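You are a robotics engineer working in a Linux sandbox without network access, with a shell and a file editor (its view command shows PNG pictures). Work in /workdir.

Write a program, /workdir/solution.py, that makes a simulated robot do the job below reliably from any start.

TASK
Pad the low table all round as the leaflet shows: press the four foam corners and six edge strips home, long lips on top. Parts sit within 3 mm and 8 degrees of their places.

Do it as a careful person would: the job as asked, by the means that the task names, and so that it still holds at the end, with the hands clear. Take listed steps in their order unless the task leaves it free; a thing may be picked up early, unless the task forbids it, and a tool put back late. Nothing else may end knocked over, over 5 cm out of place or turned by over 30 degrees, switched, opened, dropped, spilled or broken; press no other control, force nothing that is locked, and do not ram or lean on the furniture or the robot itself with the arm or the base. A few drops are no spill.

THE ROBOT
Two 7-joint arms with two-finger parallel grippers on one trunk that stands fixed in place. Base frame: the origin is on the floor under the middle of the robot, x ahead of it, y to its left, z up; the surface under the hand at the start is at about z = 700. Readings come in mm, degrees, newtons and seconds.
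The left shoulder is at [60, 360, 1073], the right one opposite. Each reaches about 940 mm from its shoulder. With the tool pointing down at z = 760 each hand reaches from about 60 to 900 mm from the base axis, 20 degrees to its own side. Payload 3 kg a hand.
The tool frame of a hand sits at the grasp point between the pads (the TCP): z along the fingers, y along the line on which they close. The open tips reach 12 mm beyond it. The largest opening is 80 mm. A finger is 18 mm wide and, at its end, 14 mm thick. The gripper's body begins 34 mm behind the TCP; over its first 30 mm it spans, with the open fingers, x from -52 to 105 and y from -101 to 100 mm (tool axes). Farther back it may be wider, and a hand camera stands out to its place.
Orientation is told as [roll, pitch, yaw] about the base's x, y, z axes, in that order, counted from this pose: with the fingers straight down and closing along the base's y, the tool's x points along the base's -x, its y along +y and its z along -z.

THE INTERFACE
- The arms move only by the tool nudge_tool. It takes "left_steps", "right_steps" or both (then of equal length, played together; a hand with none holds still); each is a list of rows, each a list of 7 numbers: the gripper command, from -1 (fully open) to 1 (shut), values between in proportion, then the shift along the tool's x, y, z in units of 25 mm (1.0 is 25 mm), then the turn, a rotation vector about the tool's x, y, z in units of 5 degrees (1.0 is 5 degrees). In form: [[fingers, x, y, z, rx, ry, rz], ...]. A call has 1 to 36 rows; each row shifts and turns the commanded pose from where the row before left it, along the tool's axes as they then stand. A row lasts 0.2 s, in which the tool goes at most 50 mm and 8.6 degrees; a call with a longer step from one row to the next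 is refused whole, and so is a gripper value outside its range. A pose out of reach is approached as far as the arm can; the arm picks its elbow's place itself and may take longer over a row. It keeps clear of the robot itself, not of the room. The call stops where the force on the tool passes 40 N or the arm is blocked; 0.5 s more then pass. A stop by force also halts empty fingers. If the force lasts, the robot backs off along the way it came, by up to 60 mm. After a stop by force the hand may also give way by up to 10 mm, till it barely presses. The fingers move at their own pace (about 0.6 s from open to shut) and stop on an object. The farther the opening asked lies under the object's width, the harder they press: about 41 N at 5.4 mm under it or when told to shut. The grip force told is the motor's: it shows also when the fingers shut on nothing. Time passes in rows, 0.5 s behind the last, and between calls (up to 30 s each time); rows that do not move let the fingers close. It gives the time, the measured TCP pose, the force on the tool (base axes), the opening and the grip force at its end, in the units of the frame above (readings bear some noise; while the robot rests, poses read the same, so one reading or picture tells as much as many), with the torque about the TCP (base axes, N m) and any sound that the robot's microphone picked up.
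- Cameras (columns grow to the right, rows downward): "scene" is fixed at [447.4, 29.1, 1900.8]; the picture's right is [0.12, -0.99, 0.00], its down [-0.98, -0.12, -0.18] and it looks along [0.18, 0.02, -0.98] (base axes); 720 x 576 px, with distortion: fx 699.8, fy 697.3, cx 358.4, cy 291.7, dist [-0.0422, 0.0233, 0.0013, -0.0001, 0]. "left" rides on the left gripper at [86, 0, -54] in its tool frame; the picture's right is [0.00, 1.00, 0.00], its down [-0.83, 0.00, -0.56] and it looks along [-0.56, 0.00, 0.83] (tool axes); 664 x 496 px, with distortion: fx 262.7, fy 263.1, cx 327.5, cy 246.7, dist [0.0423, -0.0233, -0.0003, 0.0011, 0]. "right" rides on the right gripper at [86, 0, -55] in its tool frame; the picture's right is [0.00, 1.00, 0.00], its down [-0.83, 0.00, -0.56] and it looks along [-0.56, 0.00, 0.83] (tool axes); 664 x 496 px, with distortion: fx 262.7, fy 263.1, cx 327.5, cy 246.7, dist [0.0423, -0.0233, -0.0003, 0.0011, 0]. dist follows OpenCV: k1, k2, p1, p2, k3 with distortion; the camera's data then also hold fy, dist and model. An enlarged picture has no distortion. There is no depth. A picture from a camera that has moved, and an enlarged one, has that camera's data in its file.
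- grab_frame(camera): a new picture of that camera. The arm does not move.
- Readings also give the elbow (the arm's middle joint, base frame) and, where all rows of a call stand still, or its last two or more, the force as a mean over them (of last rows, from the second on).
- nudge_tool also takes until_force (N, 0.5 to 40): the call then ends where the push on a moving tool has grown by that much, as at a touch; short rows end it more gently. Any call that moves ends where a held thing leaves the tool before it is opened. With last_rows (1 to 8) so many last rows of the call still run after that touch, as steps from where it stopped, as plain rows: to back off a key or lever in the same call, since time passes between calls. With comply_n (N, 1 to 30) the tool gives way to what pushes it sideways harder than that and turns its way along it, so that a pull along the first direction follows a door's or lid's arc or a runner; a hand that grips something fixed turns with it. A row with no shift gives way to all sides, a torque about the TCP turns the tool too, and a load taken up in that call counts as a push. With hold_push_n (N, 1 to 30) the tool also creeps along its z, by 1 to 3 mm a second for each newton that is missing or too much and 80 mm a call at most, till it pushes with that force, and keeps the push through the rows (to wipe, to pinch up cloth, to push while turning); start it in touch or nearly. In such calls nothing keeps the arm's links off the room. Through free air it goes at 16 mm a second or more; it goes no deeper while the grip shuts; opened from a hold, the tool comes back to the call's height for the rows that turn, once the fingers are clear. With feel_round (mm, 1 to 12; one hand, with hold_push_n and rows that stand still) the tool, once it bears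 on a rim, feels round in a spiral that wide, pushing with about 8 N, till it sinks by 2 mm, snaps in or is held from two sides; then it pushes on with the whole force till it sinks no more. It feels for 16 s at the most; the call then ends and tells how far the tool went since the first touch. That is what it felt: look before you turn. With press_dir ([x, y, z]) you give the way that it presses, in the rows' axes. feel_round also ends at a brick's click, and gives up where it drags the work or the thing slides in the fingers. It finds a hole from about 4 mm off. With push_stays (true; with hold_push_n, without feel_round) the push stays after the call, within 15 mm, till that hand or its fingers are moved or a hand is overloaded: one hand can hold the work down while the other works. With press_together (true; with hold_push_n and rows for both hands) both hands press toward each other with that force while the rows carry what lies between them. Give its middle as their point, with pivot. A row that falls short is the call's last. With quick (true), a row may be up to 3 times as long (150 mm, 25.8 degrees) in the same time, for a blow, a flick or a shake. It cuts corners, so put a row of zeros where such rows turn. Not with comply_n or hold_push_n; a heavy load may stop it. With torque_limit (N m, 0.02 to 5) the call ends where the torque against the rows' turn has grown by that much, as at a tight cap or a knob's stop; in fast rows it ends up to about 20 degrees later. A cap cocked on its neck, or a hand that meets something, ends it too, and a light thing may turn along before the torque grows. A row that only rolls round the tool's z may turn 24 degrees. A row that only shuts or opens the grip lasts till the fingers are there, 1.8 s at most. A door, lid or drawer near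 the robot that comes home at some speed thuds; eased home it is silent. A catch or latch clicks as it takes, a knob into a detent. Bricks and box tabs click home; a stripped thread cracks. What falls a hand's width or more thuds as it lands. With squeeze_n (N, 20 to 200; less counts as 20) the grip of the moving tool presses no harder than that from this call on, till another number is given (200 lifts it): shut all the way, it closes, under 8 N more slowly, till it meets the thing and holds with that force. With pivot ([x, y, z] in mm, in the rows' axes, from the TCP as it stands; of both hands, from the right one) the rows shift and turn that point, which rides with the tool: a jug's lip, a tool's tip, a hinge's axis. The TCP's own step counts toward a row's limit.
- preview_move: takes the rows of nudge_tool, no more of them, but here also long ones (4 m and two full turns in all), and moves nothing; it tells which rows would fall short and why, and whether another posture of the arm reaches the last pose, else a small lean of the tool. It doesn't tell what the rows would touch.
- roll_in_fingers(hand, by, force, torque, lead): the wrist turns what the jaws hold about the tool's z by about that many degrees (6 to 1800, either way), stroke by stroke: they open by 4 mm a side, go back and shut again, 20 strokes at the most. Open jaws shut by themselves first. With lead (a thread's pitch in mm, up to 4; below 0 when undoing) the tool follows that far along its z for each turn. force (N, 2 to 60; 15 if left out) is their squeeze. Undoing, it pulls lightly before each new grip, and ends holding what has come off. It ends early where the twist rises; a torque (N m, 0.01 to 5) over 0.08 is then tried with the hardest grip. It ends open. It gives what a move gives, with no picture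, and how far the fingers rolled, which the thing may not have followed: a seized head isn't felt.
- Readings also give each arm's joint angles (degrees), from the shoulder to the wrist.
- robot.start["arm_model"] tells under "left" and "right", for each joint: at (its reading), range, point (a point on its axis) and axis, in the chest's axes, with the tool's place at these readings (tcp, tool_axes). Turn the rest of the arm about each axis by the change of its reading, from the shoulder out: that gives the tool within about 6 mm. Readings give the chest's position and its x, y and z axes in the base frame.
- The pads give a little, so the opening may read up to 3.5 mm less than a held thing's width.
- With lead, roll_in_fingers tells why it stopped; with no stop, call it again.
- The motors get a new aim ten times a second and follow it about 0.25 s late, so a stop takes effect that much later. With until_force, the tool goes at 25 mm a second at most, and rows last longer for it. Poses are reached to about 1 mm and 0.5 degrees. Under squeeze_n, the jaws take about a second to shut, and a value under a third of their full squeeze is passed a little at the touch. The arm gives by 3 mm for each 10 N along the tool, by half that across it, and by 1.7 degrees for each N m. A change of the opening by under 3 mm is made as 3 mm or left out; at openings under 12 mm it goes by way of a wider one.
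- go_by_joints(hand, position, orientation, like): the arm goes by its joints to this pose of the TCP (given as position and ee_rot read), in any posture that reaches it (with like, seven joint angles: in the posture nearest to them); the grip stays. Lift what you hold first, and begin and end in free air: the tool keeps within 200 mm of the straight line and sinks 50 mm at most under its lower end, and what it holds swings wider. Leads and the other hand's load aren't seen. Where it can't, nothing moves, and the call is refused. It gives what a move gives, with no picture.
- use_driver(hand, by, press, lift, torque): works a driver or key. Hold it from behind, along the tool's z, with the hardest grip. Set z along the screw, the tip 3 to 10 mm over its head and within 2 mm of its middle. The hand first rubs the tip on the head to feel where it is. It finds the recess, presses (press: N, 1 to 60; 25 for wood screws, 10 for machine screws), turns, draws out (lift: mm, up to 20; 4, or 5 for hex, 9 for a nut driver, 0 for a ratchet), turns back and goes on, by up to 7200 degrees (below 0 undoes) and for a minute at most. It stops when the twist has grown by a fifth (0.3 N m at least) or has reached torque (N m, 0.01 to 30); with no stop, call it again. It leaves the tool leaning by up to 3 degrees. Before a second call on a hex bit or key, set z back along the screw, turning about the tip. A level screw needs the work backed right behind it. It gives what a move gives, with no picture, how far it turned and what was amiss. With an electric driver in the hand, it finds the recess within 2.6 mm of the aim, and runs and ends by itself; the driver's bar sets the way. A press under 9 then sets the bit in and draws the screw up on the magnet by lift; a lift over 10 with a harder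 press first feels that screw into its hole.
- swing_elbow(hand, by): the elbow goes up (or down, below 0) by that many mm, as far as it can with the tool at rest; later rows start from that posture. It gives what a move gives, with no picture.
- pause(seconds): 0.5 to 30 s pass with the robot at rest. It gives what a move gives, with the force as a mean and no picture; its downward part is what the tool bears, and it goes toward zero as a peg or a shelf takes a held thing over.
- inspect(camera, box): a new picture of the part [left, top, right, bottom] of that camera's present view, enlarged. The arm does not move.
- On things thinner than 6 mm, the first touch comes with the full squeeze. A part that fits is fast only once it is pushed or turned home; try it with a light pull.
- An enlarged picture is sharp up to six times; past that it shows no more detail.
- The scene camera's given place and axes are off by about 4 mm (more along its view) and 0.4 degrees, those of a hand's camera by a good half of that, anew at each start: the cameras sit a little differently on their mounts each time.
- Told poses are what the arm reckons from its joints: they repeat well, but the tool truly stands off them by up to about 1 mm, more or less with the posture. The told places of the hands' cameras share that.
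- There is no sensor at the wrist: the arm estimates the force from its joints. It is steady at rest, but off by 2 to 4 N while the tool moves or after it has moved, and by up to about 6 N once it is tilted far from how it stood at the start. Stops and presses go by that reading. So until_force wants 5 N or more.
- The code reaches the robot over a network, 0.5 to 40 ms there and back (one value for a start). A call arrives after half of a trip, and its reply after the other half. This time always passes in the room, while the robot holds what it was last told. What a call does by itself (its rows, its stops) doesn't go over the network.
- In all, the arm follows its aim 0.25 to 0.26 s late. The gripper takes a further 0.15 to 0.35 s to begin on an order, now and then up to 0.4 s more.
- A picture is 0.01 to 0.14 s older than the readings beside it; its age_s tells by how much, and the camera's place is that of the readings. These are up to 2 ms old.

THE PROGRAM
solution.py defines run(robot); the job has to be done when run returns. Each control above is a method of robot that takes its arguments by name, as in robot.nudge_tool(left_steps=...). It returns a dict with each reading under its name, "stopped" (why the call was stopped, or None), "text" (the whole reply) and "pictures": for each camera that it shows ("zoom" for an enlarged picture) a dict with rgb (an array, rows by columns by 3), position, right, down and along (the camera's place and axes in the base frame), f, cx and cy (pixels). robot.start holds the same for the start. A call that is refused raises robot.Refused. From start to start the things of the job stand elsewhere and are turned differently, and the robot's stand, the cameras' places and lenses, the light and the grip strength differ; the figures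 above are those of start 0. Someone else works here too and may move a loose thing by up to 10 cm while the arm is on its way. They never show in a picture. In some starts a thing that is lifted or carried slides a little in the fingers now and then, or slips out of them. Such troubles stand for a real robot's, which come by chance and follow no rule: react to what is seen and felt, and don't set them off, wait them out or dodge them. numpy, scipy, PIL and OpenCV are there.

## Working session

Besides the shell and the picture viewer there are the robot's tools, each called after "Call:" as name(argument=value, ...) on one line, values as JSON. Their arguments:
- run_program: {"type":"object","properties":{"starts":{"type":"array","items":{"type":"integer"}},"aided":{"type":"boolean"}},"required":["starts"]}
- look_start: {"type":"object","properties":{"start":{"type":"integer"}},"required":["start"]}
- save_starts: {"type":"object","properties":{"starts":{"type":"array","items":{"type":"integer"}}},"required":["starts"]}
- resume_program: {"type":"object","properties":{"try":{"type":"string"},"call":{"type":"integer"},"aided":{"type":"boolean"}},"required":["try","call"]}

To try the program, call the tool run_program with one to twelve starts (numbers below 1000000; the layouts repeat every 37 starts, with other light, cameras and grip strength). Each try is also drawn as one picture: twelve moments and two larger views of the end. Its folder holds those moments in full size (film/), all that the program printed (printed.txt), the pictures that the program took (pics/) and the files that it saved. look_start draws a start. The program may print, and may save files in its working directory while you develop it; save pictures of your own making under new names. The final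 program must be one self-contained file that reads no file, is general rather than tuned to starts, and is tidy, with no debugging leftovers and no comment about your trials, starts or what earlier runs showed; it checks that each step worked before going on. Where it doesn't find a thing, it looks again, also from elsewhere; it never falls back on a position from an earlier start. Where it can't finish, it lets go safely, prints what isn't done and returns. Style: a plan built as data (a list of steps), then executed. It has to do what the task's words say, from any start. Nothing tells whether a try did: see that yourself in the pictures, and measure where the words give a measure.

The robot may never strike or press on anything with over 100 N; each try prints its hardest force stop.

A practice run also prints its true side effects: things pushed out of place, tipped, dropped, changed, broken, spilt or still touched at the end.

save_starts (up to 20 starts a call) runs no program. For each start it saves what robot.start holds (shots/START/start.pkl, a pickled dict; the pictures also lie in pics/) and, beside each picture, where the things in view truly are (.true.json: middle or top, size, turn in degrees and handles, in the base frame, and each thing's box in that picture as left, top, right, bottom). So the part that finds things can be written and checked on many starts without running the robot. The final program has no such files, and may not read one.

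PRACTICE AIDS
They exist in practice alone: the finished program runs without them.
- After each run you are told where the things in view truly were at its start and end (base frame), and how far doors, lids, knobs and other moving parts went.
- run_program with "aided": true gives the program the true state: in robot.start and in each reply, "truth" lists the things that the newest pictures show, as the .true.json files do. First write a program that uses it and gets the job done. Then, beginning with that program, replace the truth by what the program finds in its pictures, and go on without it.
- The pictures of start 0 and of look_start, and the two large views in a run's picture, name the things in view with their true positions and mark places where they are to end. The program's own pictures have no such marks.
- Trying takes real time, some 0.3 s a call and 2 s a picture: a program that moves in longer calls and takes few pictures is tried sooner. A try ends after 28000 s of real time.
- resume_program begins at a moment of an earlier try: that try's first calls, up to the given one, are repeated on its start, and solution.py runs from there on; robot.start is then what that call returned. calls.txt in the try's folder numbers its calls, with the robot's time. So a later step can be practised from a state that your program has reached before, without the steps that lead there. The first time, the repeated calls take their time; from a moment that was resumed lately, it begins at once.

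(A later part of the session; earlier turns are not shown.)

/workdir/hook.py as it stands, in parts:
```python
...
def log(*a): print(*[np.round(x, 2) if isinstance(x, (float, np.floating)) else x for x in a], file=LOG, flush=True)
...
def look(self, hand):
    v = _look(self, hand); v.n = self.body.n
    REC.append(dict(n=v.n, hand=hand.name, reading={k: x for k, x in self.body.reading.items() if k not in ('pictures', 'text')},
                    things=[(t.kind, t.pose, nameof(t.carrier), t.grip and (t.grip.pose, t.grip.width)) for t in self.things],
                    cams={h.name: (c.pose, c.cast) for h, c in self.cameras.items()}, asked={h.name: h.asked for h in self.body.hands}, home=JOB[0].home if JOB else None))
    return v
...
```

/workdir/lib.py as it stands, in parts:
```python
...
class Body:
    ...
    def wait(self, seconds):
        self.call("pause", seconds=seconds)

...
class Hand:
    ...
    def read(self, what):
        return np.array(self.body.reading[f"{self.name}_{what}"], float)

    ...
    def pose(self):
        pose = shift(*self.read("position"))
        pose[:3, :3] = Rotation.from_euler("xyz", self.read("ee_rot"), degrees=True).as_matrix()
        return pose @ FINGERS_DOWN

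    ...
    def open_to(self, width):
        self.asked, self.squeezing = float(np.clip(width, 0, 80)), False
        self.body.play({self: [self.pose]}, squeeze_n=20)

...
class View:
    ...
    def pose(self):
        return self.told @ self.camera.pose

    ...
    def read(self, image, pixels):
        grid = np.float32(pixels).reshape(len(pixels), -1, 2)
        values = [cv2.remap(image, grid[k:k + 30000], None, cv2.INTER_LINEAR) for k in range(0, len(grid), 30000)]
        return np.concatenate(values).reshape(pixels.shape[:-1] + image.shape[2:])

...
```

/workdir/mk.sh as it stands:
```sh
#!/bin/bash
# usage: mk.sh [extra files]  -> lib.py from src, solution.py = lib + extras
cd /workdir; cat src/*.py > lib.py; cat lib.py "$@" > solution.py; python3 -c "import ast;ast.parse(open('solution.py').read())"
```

```bash
cd /workdir && sed -n '/pad the other corner of the first/,$p' runs/035_start16/log.txt | grep -v "fit [sc].* None\|TROUBLE in [^p]\|park\|by joints" | sed 's/  */ /g;s/; the commanded[^[]*\[/ [/' | cut -c1-160 | head -90
```

```text
#86 t=143 pad the other corner of the first long side
 #86 choose right [ 566. -304.9 734.3] grip 4 
 #89 examine True err [0. 0.5 0.4] dyaw -0.5 tilt 0.5/90 0.96 0.01 0.05 0.57
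 #107 fit corner right ok 0.69 71 moved [-2.7 2. -1.5 3.4 1. 2. ] err [-3.3 2.6 -2.2] dyaw 1.7 tilt 2.0/93 open 44.3 12.5N gap 1.4
 #107 fit table None ok 0.85 262 moved [ 0.7 -0. 0.1 0.2 -0.6 -0.5] err [ 0.7 -0.3 2.8] dyaw -0.5 tilt 3.0/3 
 #107 take_places block 4 err [ 0.7 -0.3 2.8] dyaw -0.5 tilt 3.0/3
 #115 fit corner right ok 0.69 70 moved [ 0.1 0.5 0.1 0.2 -0. 0. ] err [-3.5 3.3 -1.8] dyaw 1.7 tilt 2.9/94 open 44.2 11.8N gap 1.2
 #115 fit table None ok 0.79 109 moved [-0.3 1. -0.2 0.1 -0.1 0.1] err [0.6 0.9 2.6] dyaw -0.4 tilt 3.1/3 
 #118 fit corner right ok 0.99 91 moved [ 1.7 -1.9 1.4 -0.3 -3.6 -1.7] err [-1.2 1. 0.9] dyaw -0.2 tilt 6.5/97 open 65.8 18.1N gap -1.3
 #118 fit table None ok 0.76 150 moved [-0.3 0.8 -0.3 0.1 -0.1 0. ] err [0.6 0.7 2.5] dyaw -0.5 tilt 3.1/3 
 #124 fit corner right ok 0.96 107 moved [-0. 0.2 -0.2 -0.1 0.2 0.5] err [-2.1 1.2 0.1] dyaw 0.9 tilt 3.2/93 open 65.9 17.9N gap -1.0
 #124 fit table None ok 0.81 198 moved [-0.3 -0.1 -0.3 0.1 -0.2 -0.1] err [ 0.6 -0.2 2.5] dyaw -0.6 tilt 3.1/3 
 #130 fit corner right ok 0.96 109 moved [-0.1 -0.2 -0.3 -0. 0.1 -0.1] err [-2.6 1.3 0.3] dyaw 0.4 tilt 3.2/93 open 65.9 18.1N gap -0.7
 #130 fit table None ok 0.78 214 moved [-0.3 -1.2 -0.4 0.4 -0.2 -0.4] err [ 0.6 -1. 2.4] dyaw -0.9 tilt 3.2/3 
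 #133 rest_on_top dz -0.56 [-0.1 0.8 3.3]
 #134 stopped in row 10 (right hand): the force on the tool changed by as much as was asked [] [-0.3, 0.2, 0.8] [0.4, 1.7, 0.6]
 #153 ['heard: snap'] [15.2, 11.9, -3.3] [-18.7, -12.4, 7.6]
 #154 push_home True past 9.81 F -8.2 [-9.2 -3.7 10.1] hold [12.8 10.4 0.8] curve -10:-1 -10:4 -10:5 -8:11/0.2 -7:9 -6:11/-0.0 -5:12/0.2 -4:13/0.2 -3:12/0.2 -1:
 #155 stopped in row 1 (right hand): the force on the tool passed its limit at 40 N (the readings are from after the ['heard: pop'] [-0.8, -0.2, 0.5] [1.1, 1.2,
 #159 fit table None FAIL 0.32 62 moved [0. 0. 0. 0. 0. 0.] err [-0.8 -4.9 2.6] dyaw 0.1 tilt 3.2/3 
 TROUBLE in pad the table is not where it was
#159 t=230 recover
#159 t=230 search
 #163 fit table None ok 0.83 306 moved [ 1.2 4.4 -1.6 -0.9 -0. -0.4] err [ 0.4 -1.5 1. ] dyaw -0.3 tilt 3.2/3 
#163 t=241 pad the other corner of the first long side
 #166 fit table None ok 0.73 97 moved [-5.4 -8.8 1.7 -0.4 -0.8 -1.2] err [ -3.7 -10.9 2.6] dyaw -1.6 tilt 4.0/3 
#166 t=247 pad one strip of the first long side
 #166 choose right [ 658.9 -256. 734.7] grip 10 
 #169 examine True err [-0.5 -1.1 1.4] dyaw -0.1 tilt 0.3/90 1.0 0.8 0.8 0.85 0.82 0.81 0.84 0.8
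 #185 fit strip right ok 0.92 112 moved [ 0.5 -0.5 -2.1 1.1 -3.9 0.1] err [ 1.6 0.8 -0.8] dyaw 0.5 tilt 4.2/90 open 23.0 15.0N gap 2.2
 #185 fit table None ok 0.80 284 moved [ 5.5 8.7 -1.1 0.4 0.7 1.3] err [ 1. -1.9 1.6] dyaw -0.2 tilt 3.3/3 
 #185 take_places block 2 err [ 1. -1.9 1.6] dyaw -0.2 tilt 3.3/3
 #193 fit strip right ok 0.91 96 moved [ 0.3 0.5 -0.6 -0.4 0. 0.3] err [ 1.5 1.7 -1.5] dyaw 0.1 tilt 4.1/87 open 23.0 14.8N gap 2.9
 #193 fit table None ok 0.86 74 moved [-0.3 0.3 -0.2 0. 0. 0. ] err [ 0.7 -1.5 1.4] dyaw -0.2 tilt 3.3/3 
 #199 fit strip right ok 0.88 100 moved [-0.8 0. -0.1 0.4 -0.1 0. ] err [ 0.5 1.6 -1.3] dyaw 0.7 tilt 2.8/87 open 23.0 15.6N gap 2.9
 #199 fit table None ok 0.90 146 moved [-0.7 0.4 -0.7 0.2 0.1 0.2] err [ 0.2 -1.2 0.9] dyaw -0.1 tilt 3.2/3 
 #205 fit strip right ok 1.00 138 moved [-0.5 -0.9 2.8 -1.2 2. -0.6] err [0.4 0.8 1.3] dyaw 0.2 tilt 4.9/88 open 35.6 18.2N gap 1.0
 #205 fit table None ok 0.92 187 moved [-1.1 0.7 -1. 0.3 0.1 0.3] err [-0.2 -0.9 0.6] dyaw 0.1 tilt 3.3/3 
 #211 fit strip right ok 0.98 134 moved [ 0.3 0.1 -0.4 -0. 0.1 -0.1] err [-0.3 0.8 1.3] dyaw -0.6 tilt 3.2/90 open 35.6 18.1N gap 1.3
 #211 fit table None ok 0.92 222 moved [-1. 0.8 -1.1 0.3 0. 0.3] err [-0. -0.7 0.5] dyaw 0.0 tilt 3.3/3 
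 #214 rest_on_top dz -1.08 [-0.6 -0.1 2.5]
 #224 ['heard: snap'] [-0.7, 3.0, 0.9] [3.4, -4.7, 5.7]
 #224 push_home True past 0.98 F -5.04 [ 3.4 -4.7 5.7] hold [-0.7 3. 0.9] curve -11:3 -9:3 -7:2 -6:4 -4:3 -3:4 -1:2 -0:2 0:4 1:6
 #229 fit table None ok 0.84 253 moved [ 1.3 1.3 0.4 -0.2 0. -0.3] err [1.3 0.4 0.9] dyaw -0.3 tilt 3.3/3 
#229 t=319 pad the other strip of the first long side
 #230 choose right [ 731.3 -255.8 733.9] grip 11 
 #233 examine True err [-0.8 0.7 1. ] dyaw -0.1 tilt 0.4/90 0.98 0.81 0.85 0.84 0.72 0.82 0.82 0.81
 #248 fit strip right ok 0.85 88 moved [ 0.9 -1. -2.6 -1.8 1.7 -0.5] err [ 1.4 -0.4 -1.2] dyaw -0.8 tilt 5.5/89 open 22.9 15.4N gap 4.5
 #248 fit table None ok 0.74 278 moved [-0. -1.4 0.5 0.1 0.2 0.1] err [ 1.1 -1. 1.4] dyaw -0.2 tilt 3.1/3 
 #248 take_places block 2 err [ 1.1 -1. 1.4] dyaw -0.2 tilt 3.1/3
 #256 fit strip right ok 0.87 97 moved [-0.2 -0.3 0.1 0.3 -1.1 0. ] err [ 1.3 -0.5 -0.8] dyaw -0.3 tilt 3.1/91 open 22.9 15.1N gap 4.1
 #256 fit table None FAIL 0.26 31 moved [0. 0. 0. 0. 0. 0.] err [ 1.1 -1. 1.4] dyaw -0.2 tilt 3.1/3 
 TROUBLE in pad the table has moved
#257 t=362 recover
#259 t=364 set_down 
 #261 fit strip right ok 0.91 107 moved [ 0.1 0.1 -0.5 -0.1 2.1 -0.2] err [ 1.7 -0.1 -1.2] dyaw -1.0 tilt 3.6/90 open 22.9 14.9N gap 5.2
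#265 t=373 search
 #269 fit table None ok 0.90 355 moved [-0.5 0.7 -0.4 -0. -0. 0.1] err [ 0.7 -0.3 1. ] dyaw -0.1 tilt 3.2/3 
#269 t=380 pad the other strip of the first long side
 #269 choose right [554.2 62.3 872.6] grip 11 
 #274 examine True err [0.4 0.6 0.8] dyaw 0.4 tilt 3.4/90 1.0 0.86 0.92 0.94 0.78 0.78 0.86 0.83
 #291 fit strip right ok 0.90 96 moved [ 0.9 0.1 -2.8 -2.3 0.4 -0.7] err [ 1.2 -0.6 -1. ] dyaw -0.9 tilt 5.3/92 open 23.0 14.6N gap 4.2
 #291 fit table None ok 0.72 288 moved [ 0.4 -0.8 0.8 -0.2 0.1 -0.1] err [ 1. -1.4 1.8] dyaw -0.2 tilt 3.1/3 
 #291 take_places block 2 err [ 1. -1.4 1.8] dyaw -0.2 tilt 3.1/3
 #296 fit strip right ok 0.85 88 moved [ 0.1 -0.3 -0.3 0.2 0. 0.1] err [ 1.4 -1.2 -1.9] dyaw -0.4 tilt 3.2/92 open 23.0 15.2N gap 4.5
 #296 fit table None FAIL 0.24 28 moved [0. 0. 0. 0. 0. 0.] err [ 1. -1.4 1.8] dyaw -0.2 tilt 3.1/3 
 TROUBLE in pad the table has moved
#297 t=428 recover
#299 t=430 set_down 
 #301 fit strip right ok 0.86 106 moved [-0.3 0.2 0.5 -0.3 1.2 -0.1] err [ 1.2 -0.6 -1.6] dyaw -0.5 tilt 3.8/92 open 23.0 15.3N gap 4.4
#305 t=439 search
 #309 fit table None ok 0.87 341 moved [-0.6 0.9 -0.7 0.2 -0.1 0.1] err [ 0.5 -0.2 1.1] dyaw -0.1 tilt 3.2/3 
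 #313 fit table None ok 0.82 514 moved [ 0.1 -0. 0.2 0.2 0. 0. ] err [0.5 0.1 1.4] dyaw -0.1 tilt 3.2/3 
 #317 fit table None ok 0.81 779 moved [-0. -0.6 -0.3 -0.1 -0. 0.1] err [ 0.5 -0.7 1.1] dyaw -0.1 tilt 3.2/3 
 #321 fit table None ok 0.79 1003 moved [ 0. 0.1 -0.3 -0.1 0. -0. ] err [ 0.5 -0.7 0.8] dyaw -0.1 tilt 3.2/3 
#321 t=468 pad the other strip of the first long side
 #321 choose right [ 804.2 -255.9 732.6] grip 11 
 #324 examine True err [-0.7 0. 0.7] dyaw -0.1 tilt 0.1/90 0.98 0.81 0.82 0.83 0.78 0.79 0.81 0.78
 #338 stopped in row 17 (right hand): the held thing left the tool ['heard: thud'] [0.2, 1.2, 0.8] [1.0, 0.6, 0.2]
 TROUBLE in pad stopped in row 17 (right hand): the held thing left the tool; the commanded pose is now the measured one
#341 t=504 recover
#345 t=509 search
 #349 fit table None ok 0.86 355 moved [ 0. 0.5 0.3 -0. 0. 0. ] err [ 0.4 -0.2 1.1] dyaw -0.1 tilt 3.2/3 
#349 t=515 pad the other strip of the first long side
 #349 choose left [732.9 413.9 732.9] grip 2 RELAY
 #354 examine True err [ 1.1 -1.9 1.6] dyaw -0.2 tilt 0.2/90 0.99 0.82 0.77 0.87 0.78 0.84 0.82 0.82
#371 t=553 set_down 
 #373 fit strip left ok 0.81 83 moved [-0.7 -0.1 -2.1 1.5 -0.3 0.5] err [ 0.4 0. -1.9] dyaw 0.2 tilt 4.7/92 open 22.9 15.2N gap 3.1
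 #377 choose right [479.5 53.8 867.8] grip 11 
 TROUBLE in pad the strip is not where it was
```

```bash
cd /workdir && grep -B2 -A1 "passed" runs/030_start*/log.txt runs/035_start{12,23,4}/log.txt -h | sed 's/  */ /g;s/(the readings[^[]*\[/ [/' | cut -c1-140; cat > x7.py <<'EOF'


def test(job):
    b = job.body; h = job.hands[1]
    def show(what):
        log(what, b.reading['time'], h.pose[:3, 3], h.force, h.read('ft_torque'), h.opening, h.read('gripper_force'), job.hands[0].force, b.reading['stopped'],
            [(t['centre'], t['yaw'], t['tilt']) for t in b.reading.get('truth', []) if t['centre'][0] < 450 and 'corner' in t['name']])
    show('start')
    b.wait(1.0); show('wait'); job.room.look(h); show('look')
    for w in (50, 58, 62, 66, 70, 75, 80):
        h.open_to(w); show(f'open {w}')
    log(b.reading['text'])
EOF
python3 res.py 035_start16 154 x7.py
```

```text
 #127 ['heard: snap'] [7.5, 12.2, -0.7] [-8.9, -15.6, 7.4]
 #127 push_home True past 5.71 F -17.64 [ -8.9 -15.6 7.4] hold [ 7.5 12.2 -0.7] curve -9:3 -8:4 -7:4 -6:5 -4:5 -4:5 -3:7 -1:9 -0:11/-0.3 -0:
 #128 stopped in row 1 (right hand): the force on the tool passed its limit at 52 N  [] [0.9, -0.9, 0.4] [1.8, -0.4, 1.0]
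 #132 fit table None ok 0.95 192 moved [ 0.4 4.8 -1.5 -0.2 -0.5 0.7] err [0. 0.1 0.9] dyaw 0.1 tilt 3.8/3 
--
 #147 ['heard: snap'] [6.0, 7.2, -0.3] [-12.0, -12.2, 12.3]
 #147 push_home True past 4.83 F -16.11 [-12. -12.2 12.3] hold [ 6. 7.2 -0.3] curve -17:-2 -17:1 -17:3 -15:3 -13:2 -12:3 -11:6 -9:3 -8:4 -7:
 #148 stopped in row 1 (right hand): the force on the tool passed its limit at 40 N  [] [-0.7, -1.2, 1.8] [-1.8, 0.1, 3.3]
 #152 fit table None ok 0.96 193 moved [-0.8 3.4 -1.8 -0.8 -0.5 0.4] err [-1.1 1. 1.4] dyaw 0.3 tilt 4.1/3 
--
 #214 fit table None ok 0.75 211 moved [ 0.5 -1.3 0.2 0.7 -0. 0. ] err [ 0.2 -1.7 -0.2] dyaw 0.3 tilt 2.5/3 
 #216 rest_on_top dz -0.31 [-0.7 -0.2 2.7]
 #228 stopped in row 1 (right hand): the force on the tool passed its limit at 40 N  [] [-1.5, 1.0, 1.4] [-0.6, 0.1, 0.5]
 #234 ['heard: snap'] [2.3, 6.9, 3.0] [-9.1, -7.3, 3.6]
--
 #334 ['heard: snap'] [-3.1, 9.7, 8.3] [1.8, -5.1, 1.2]
 #334 push_home True past 5.51 F -9.07 [-3.1 9.7 8.3] hold [ 1.8 -5.1 1.2] curve -16:0 -16:2 -14:3 -12:12/-0.2 -11:3 -10:6 -9:7 -8:6 -7:9 -6
 #335 stopped in row 1 (left hand): the force on the tool passed its limit at 40 N  [] [-0.2, 1.6, 0.9] [0.2, 0.4, 0.5]
 #339 fit table None ok 0.98 189 moved [-3.1 -3.4 -3.6 1.5 0.5 -0.4] err [-0.9 -1.2 -0.8] dyaw 0.1 tilt 5.6/5 
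--
 #129 rest_on_top dz -1.19 [-0.4 -2.6 5.7]
 #130 stopped in row 5 (right hand): the force on the tool changed by as much as was asked; the commanded pose now l [] [1.0, 0.1, 1.4] [-0.
 #142 stopped in row 2 (right hand): the force on the tool passed its limit at 40 N  [] [0.2, 0.2, 0.3] [-0.3, 0.4, 0.0]
 #144 ['heard: snap'] [0.0, -0.2, 0.4] [-3.3, -1.8, 2.5]
```

Call:
resume_program(try="035_start16", call=154, aided=true)

```text
start 16: the program ran to its end; ended at 235 s after 9 calls; force stops 0; side effects: none; picture: runs/036_start16/film.png
truly, at the start (base frame, mm): low table middle [560.0, 87.0, 780.0], turned -16.0 degrees; foam corner piece middle [568.0, 355.0, 732.0], turned 41.0 degrees; foam corner piece middle [567.0, -206.0, 732.0], turned 44.0 degrees; foam corner piece middle [567.0, -304.0, 732.0], turned 47.0 degrees; foam corner piece middle [566.0, 449.0, 732.0], turned 50.0 degrees; foam edge strip middle [661.0, 415.0, 732.0], turned -88.0 degrees; foam edge strip middle [661.0, -255.0, 732.0], turned -93.0 degrees; foam edge strip middle [733.0, 415.0, 732.0], turned -91.0 degrees; foam edge strip middle [733.0, -255.0, 732.0], turned -88.0 degrees; foam edge strip middle [805.0, 415.0, 732.0], turned -93.0 degrees; foam edge strip middle [805.0, -255.0, 732.0], turned -91.0 degrees
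truly, at the end (base frame, mm): low table middle [558.0, 62.0, 780.0], turned 6.0 degrees; foam corner piece middle [568.0, 355.0, 732.0], turned 41.0 degrees; foam corner piece middle [744.0, -30.0, 857.0], turned 51.0 degrees; foam corner piece middle [383.0, -65.0, 837.0], turned -40.0 degrees; foam corner piece middle [566.0, 449.0, 732.0], turned 50.0 degrees; foam edge strip middle [661.0, 415.0, 732.0], turned -88.0 degrees; foam edge strip middle [661.0, -255.0, 732.0], turned -93.0 degrees; foam edge strip middle [733.0, 415.0, 732.0], turned -91.0 degrees; foam edge strip middle [733.0, -255.0, 732.0], turned -88.0 degrees; foam edge strip middle [805.0, 415.0, 732.0], turned -93.0 degrees; foam edge strip middle [805.0, -255.0, 732.0], turned -91.0 degrees; dark work board middle [785.0, 80.0, 707.0], turned -90.0 degrees; guard leaflet middle [979.0, 80.0, 848.0], turned -90.0 degrees; sponge middle [522.0, -435.0, 716.0]
truly, parts that move: spray bottle trigger turns from 0 (shut) to 20 (open) degrees: -0 at the start, -0 to -0 on the way, -0 at the end
```

```bash
cd /workdir && cat runs/036_start16/log.txt | cut -c1-260
```

```text
start 224.8 [386.5 -58.5 851.2] [-9.2 -3.7 10.1] [-0.1  0.1 -0. ] 66.0 18.3 [12.8 10.4  0.8] None [([395.0, -63.0, 837.0], -39.0, 93)]
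wait 227.1 [386.5 -58.5 851.2] [-9.3 -3.9  9.9] [0.1 0.1 0.1] 66.0 18.1 [13.1 10.8  0.1] None [([395.0, -64.0, 837.0], -39.0, 93)]
look 227.1 [386.5 -58.5 851.2] [-9.3 -3.9  9.9] [0.1 0.1 0.1] 66.0 18.1 [13.1 10.8  0.1] None [([395.0, -64.0, 837.0], -39.0, 93)]
open 50 227.9 [386.5 -58.5 851.3] [-9.3 -3.9  9.5] [ 0.2 -0.1  0. ] 66.0 18.1 [13.3 10.7 -0.3] None [([395.0, -64.0, 837.0], -39.0, 93)]
open 58 228.6 [386.5 -58.5 851.3] [-9.4 -4.  10.3] [-0.1  0.  -0.1] 66.0 18.7 [12.9 10.5  0.4] None [([395.0, -64.0, 837.0], -39.0, 93)]
open 62 229.9 [386.1 -58.9 851.3] [-9.2 -3.2  9.4] [0.1 0.1 0. ] 66.1 14.5 [12.  10.1 -0.3] None [([394.0, -64.0, 837.0], -39.0, 93)]
    #160  ['heard: pop'] [1.8, 3.5, 1.4] [-1.6, 2.4, 6.7]
open 66 231.1 [388.4 -57.6 851.3] [-1.6  2.4  6.7] [0.  0.1 0.1] 69.8 2.5 [1.8 3.5 1.4] None [([383.0, -65.0, 837.0], -40.0, 92)]
open 70 232.8 [387.9 -57.8 851.5] [0.2 1.5 0. ] [-0.1  0.   0. ] 70.2 0.1 [-0.3  0.3  0.5] None [([383.0, -65.0, 837.0], -40.0, 92)]
open 75 234.0 [387.9 -57.9 851.5] [0.2 1.5 0. ] [-0.2 -0.   0. ] 75.2 0.0 [-0.6  0.4  0.5] None [([383.0, -65.0, 837.0], -40.0, 92)]
open 80 234.9 [387.9 -57.9 851.5] [0.2 1.5 0.1] [-0.1  0.   0. ] 80.0 0.0 [-0.3  0.5  0.6] None [([383.0, -65.0, 837.0], -40.0, 92)]
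time: 234.9
left_position: [733.0, 200.4, 859.4]
left_ee_rot: [2.0, 2.2, -128.4]
left_ft_force: [-0.3, 0.5, 0.6]
left_mean force: [-0.49, 0.37, 0.53]
left_ft_torque: [-0.12, 0.1, -0.07]
left_opening: 30.5
left_gripper_force: 0.2
left_joint angles: [-3.2, 40.3, 19.4, 95.1, -19.2, 45.1, -103.4]
left_elbow: [325.0, 346.9, 1264.0]
right_position: [387.9, -57.9, 851.5]
right_ee_rot: [-6.8, 3.6, -174.6]
right_ft_force: [0.2, 1.5, 0.1]
right_mean force: [0.24, 1.47, 0.05]
right_ft_torque: [-0.15, 0.0, 0.04]
right_opening: 80.0
right_gripper_force: 0.0
right_joint angles: [86.0, 9.8, -39.0, 150.7, 31.8, 16.8, -167.9]
right_elbow: [119.9, -247.1, 1373.1]
right joints allow a turn about the tool's z of: [310.0, -50.0]
chest position: [-0.0, 0.0, 1072.8]
chest axes: [[1.0, 0.0, 0.0], [0.0, 1.0, 0.0], [0.0, 0.0, 1.0]]
```

```bash
cd /workdir; ls; wc -l src/*; cat mk.sh; cat ed.py; cat hook.py; cat res.py; cat x6.py
```

```text
base.py
body.py
br.sh
dev.py
e1.py
e2.py
e3.py
e4.py
e5.py
e6.py
e7.py
e8.py
e9.py
ed.py
hook.py
inhand.sh
last.sh
lib.py
mk.sh
o1.txt
o2.txt
off.py
pics
res.py
restore.py
runs
shots
show.sh
solution.py
src
src_025
src_027
src_030
src_035
start0
t1.py
t10.py
t11.py
t12.py
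t13.py
t14.py
t15.py
t16.py
t17.py
t18.py
t19.py
t2.py
t20.py
t21.py
t22.py
t23.py
t24.py
t25.py
t26.py
t27.py
t28.py
t29.py
t3.py
t30.py
t31.py
t32.py
t33.py
t34.py
t35.py
t36.py
t37.py
t38.py
t4.py
t5.py
t6.py
t7.py
t8.py
t9.py
tools.py
x1.py
x2.py
x3.py
x4.py
x5.py
x6.py
x7.py
   78 src/a_geometry.py
  136 src/b_arms.py
  141 src/c_body.py
  114 src/d_things.py
  237 src/e_sight.py
   41 src/ee_search.py
   91 src/f_routes.py
  167 src/g_grips.py
  231 src/h_choices.py
   93 src/i_room.py
  567 src/j_job.py
 1896 total
#!/bin/bash
# usage: mk.sh [extra files]  -> lib.py from src, solution.py = lib + extras
cd /workdir; cat src/*.py > lib.py; cat lib.py "$@" > solution.py; python3 -c "import ast;ast.parse(open('solution.py').read())"
def sub(f,a,b,n=1):
    s=open(f).read(); assert a in s,(f,a); open(f,'w').write(s.replace(a,b,n))
def cut(f,a,b,new):
    s=open(f).read(); i=s.index(a); j=s.index(b,i) if b else len(s); open(f,'w').write(s[:i]+new+s[j:])
A,B,C,D,E,EE,F,G,H,I,J=['src/'+n+'.py' for n in 'a_geometry b_arms c_body d_things e_sight ee_search f_routes g_grips h_choices i_room j_job'.split()]


# ---- dev hooks
import pickle, traceback
np.set_printoptions(precision=1, suppress=True, linewidth=220)
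LOG = open('log.txt', 'w'); REC = []; JOB = []
def log(*a): print(*[np.round(x, 2) if isinstance(x, (float, np.floating)) else x for x in a], file=LOG, flush=True)
def six(p):
    t = untwist(p); return np.r_[t[:3], np.degrees(t[3:])]
def nameof(c): return None if c is None else getattr(c, 'name', 'table')
def truth_of(b, thing):
    c = [t for t in b.reading.get('truth', []) if thing.kind in t['name'] and 'size' in t and ('foam' in t['name'] or thing.kind == 'table')]
    if not c: return ''
    p = apply(thing.place, (0, 0, -67.2) if thing.kind == 'table' else (0, 0, 0))
    t = min(c, key=lambda t: np.linalg.norm(t['centre'] - p))
    yaw = heading(thing.place[:, 1 if thing.kind != 'table' else 0])
    return f"err {(p - t['centre']) @ thing.place[:3, :3]} dyaw {(yaw - t['yaw'] + 90) % 180 - 90:.1f} tilt {np.degrees(np.arccos(thing.place[2, 2])):.1f}/{t['tilt']}"
_call = Body.call
def call(self, control, **k):
    self.n = getattr(self, 'n', 0) + 1
    r = _call(self, control, **k)
    heard = [l for l in r['text'].splitlines() if l.startswith('heard')]
    if control == 'go_by_joints': log(f'    #{self.n} by joints', np.array(r[k['hand'] + '_joint angles']), r['time'])
    if r['stopped'] or heard: log(f'    #{self.n}', (r['stopped'] or '')[:110], heard, r['left_ft_force'], r['right_ft_force'])
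    return r
Body.call = call
_look = Room.look
def look(self, hand):
    v = _look(self, hand); v.n = self.body.n
    REC.append(dict(n=v.n, hand=hand.name, reading={k: x for k, x in self.body.reading.items() if k not in ('pictures', 'text')},
                    things=[(t.kind, t.pose, nameof(t.carrier), t.grip and (t.grip.pose, t.grip.width)) for t in self.things],
                    cams={h.name: (c.pose, c.cast) for h, c in self.cameras.items()}, asked={h.name: h.asked for h in self.body.hands}, home=JOB[0].home if JOB else None))
    return v
Room.look = look
_fit = fit; LAST = [None]; SHARES = []
def fit(*a, **k):
    LAST[0] = _fit(*a, **k); SHARES.append(LAST[0][0]); return LAST[0]
_refit = Room.refit
def refit(self, thing, views, *a, **k):
    p = thing.pose; ok = _refit(self, thing, views, *a, **k)
    log(f'  #{self.body.n} fit', thing.kind, nameof(thing.carrier), 'ok' if ok else 'FAIL', f'{LAST[0][0]:.2f} {LAST[0][1]}', 'moved', six(inverse(p) @ thing.pose), truth_of(self.body, thing),
        f'open {thing.carrier.opening:.1f} {thing.carrier.read("gripper_force"):.1f}N gap {finger_gap(thing):.1f}' if isinstance(thing.carrier, Hand) else '')
    return ok
Room.refit = refit
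def trace(name, after=None):
    f = getattr(Job, name)
    def g(self, *a, **k):
        if not JOB: JOB.append(self)
        if not after: log(f'#{getattr(self.body, "n", 0)} t={self.body.reading["time"]:.0f}', name, *[getattr(x, 'name', '') for x in a])
        try: r = f(self, *a, **k)
        except Trouble as e: log('  TROUBLE in', name, str(e)[:150]); raise
        if after: log(f'  #{self.body.n}', name, *after(self, r, *a))
        return r
    setattr(Job, name, g)
for n in ('survey', 'search', 'bring_within_reach', 'put_table_back', 'pad', 'recover', 'withdraw', 'park', 'set_down', 'press', 'hand_over', 'move_table', 'carry_table'): trace(n)
trace('survey', lambda j, r: [six(c.pose) for c in j.room.cameras.values()] + [len(j.loose), j.table.pose[:3, 3], truth_of(j.body, j.table)])
trace('choose', lambda j, r, s: r and [r[0].name, r[1].pose[:3, 3], 'grip', (GRIPS[s.kind] + HOLDS[s.kind]).index(r[2]), 'RELAY' * int(r[3])] or ['NONE'])
trace('take_places', lambda j, r, w, p, s: ['block', s.blocks.index(r[0]), truth_of(j.body, j.table)])
trace('examine', lambda j, r, h, g, grip: [r[1], truth_of(j.body, g), *SHARES[-2 * len(ROLLS[g.kind]):]])
trace('both', lambda j, r, *a: [h.force for h in j.hands] + [truth_of(j.body, j.table)])
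trace('push_home', lambda j, r, h, goal, way, free: [j.snapped, 'past', (h.pose - goal)[:3, 3] @ way, 'F', h.force @ way, h.force, 'hold', j.block[0].force, 'curve', *CURVE])
trace('rest_on_top', lambda j, r, h, goal: ['dz', (h.pose - goal)[:3, 3] @ j.table.pose[:3, 2], h.force - r])
CURVE = []; _push = Job.push_home
def push_home(self, hand, goal, way, free):
    CURVE.clear(); go = hand.go
    def g(*a, **k):
        r = go(*a, **k); CURVE.append(f'{(hand.pose - goal)[:3, 3] @ way:.0f}:{(free - hand.force) @ way:.0f}' + (f'/{hand.read("ft_torque")[2]:.1f}' if (free - hand.force) @ way > 9 else '')); return r
    hand.go = g
    try: return _push(self, hand, goal, way, free)
    finally: del hand.go
Job.push_home = push_home
_run = run
def run(robot):
    try: _run(robot)
    except Exception: log(traceback.format_exc()); raise
    finally: pickle.dump(REC, open('rec.pkl', 'wb'))
"""usage: res.py run look script  -> solution.py that restores the job's state at that look and runs script's test(job)"""
import sys, pickle, base64, subprocess, re
run, n, script = sys.argv[1], int(sys.argv[2]), sys.argv[3]
R = {r['n']: r for r in pickle.load(open(f'runs/{run}/rec.pkl', 'rb'))}
r = R[max(k for k in R if k <= n)]
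first = next(iter(R.values()))['reading']
state = dict(r, reading=None, model=first['arm_model'], n=n)
def plain(x):
    import numpy as np
    if isinstance(x, np.ndarray): return ('A', x.tolist())
    if isinstance(x, np.generic): return x.item()
    if isinstance(x, dict): return {k: plain(v) for k, v in x.items()}
    if isinstance(x, (list, tuple)): return [plain(v) for v in x]
    return x
open('restore.py', 'w').write(f'''
def unplain(x):
    if isinstance(x, tuple): return np.array(x[1])
    if isinstance(x, dict): return {{k: unplain(v) for k, v in x.items()}}
    if isinstance(x, list): return [unplain(v) for v in x]
    return x
STATE = unplain({plain(state)!r})
def restored(robot):
    robot.start['arm_model'] = STATE['model']
    job = Job(robot); room = job.room; H = {{h.name: h for h in job.hands}}; T = STATE['things']; job.body.n = STATE['n']
    JOB.append(job)
    for k, (p, c) in STATE['cams'].items(): room.cameras[H[k]].pose, room.cameras[H[k]].cast = p, c
    room.table = Thing('table', T[0][1])
    room.guards = [Thing(k, p, {{'table': room.table, **H}}.get(c), w and (Grip(*w, 0) if isinstance(w, list) else Grip(inverse(p), w, 0))) for k, p, c, w in T[2:] if k != 'leaflet']
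    room.fixtures = [Thing(k, p) for k, p, c, w in T[2:] if k == 'leaflet']
    for g in room.carried_by(room.table): job.filled[min(job.seats, key=lambda s: gap(s.pose, g.pose)[0])] = g
    job.home = STATE.get('home', room.table.pose)
    for h in job.hands:
        held = room.carried_by(h)
        h.asked = STATE['asked'][h.name] if 'asked' in STATE else held[0].width - 6.5 if held else h.opening
        h.squeezing = bool(held)
    return job
def run(robot):
    try: test(restored(robot))
    except Exception: log(traceback.format_exc()); raise
    finally: pickle.dump(REC, open('rec.pkl', 'wb'))
''')
subprocess.run(['./mk.sh', 'hook.py', 'restore.py', script])


def test(job):
    for seat in job.open_seats[:STEPS]:
        for attempt in range(4):
            try:
                if attempt or FIRST_RECOVER and seat is job.open_seats[0] and not hasattr(job, 'did'):
                    job.did = True
                    job.recover()
                job.pad(seat)
                break
            except Trouble as t:
                log('T', t)
        else:
            return
STEPS, FIRST_RECOVER = 2, True
```

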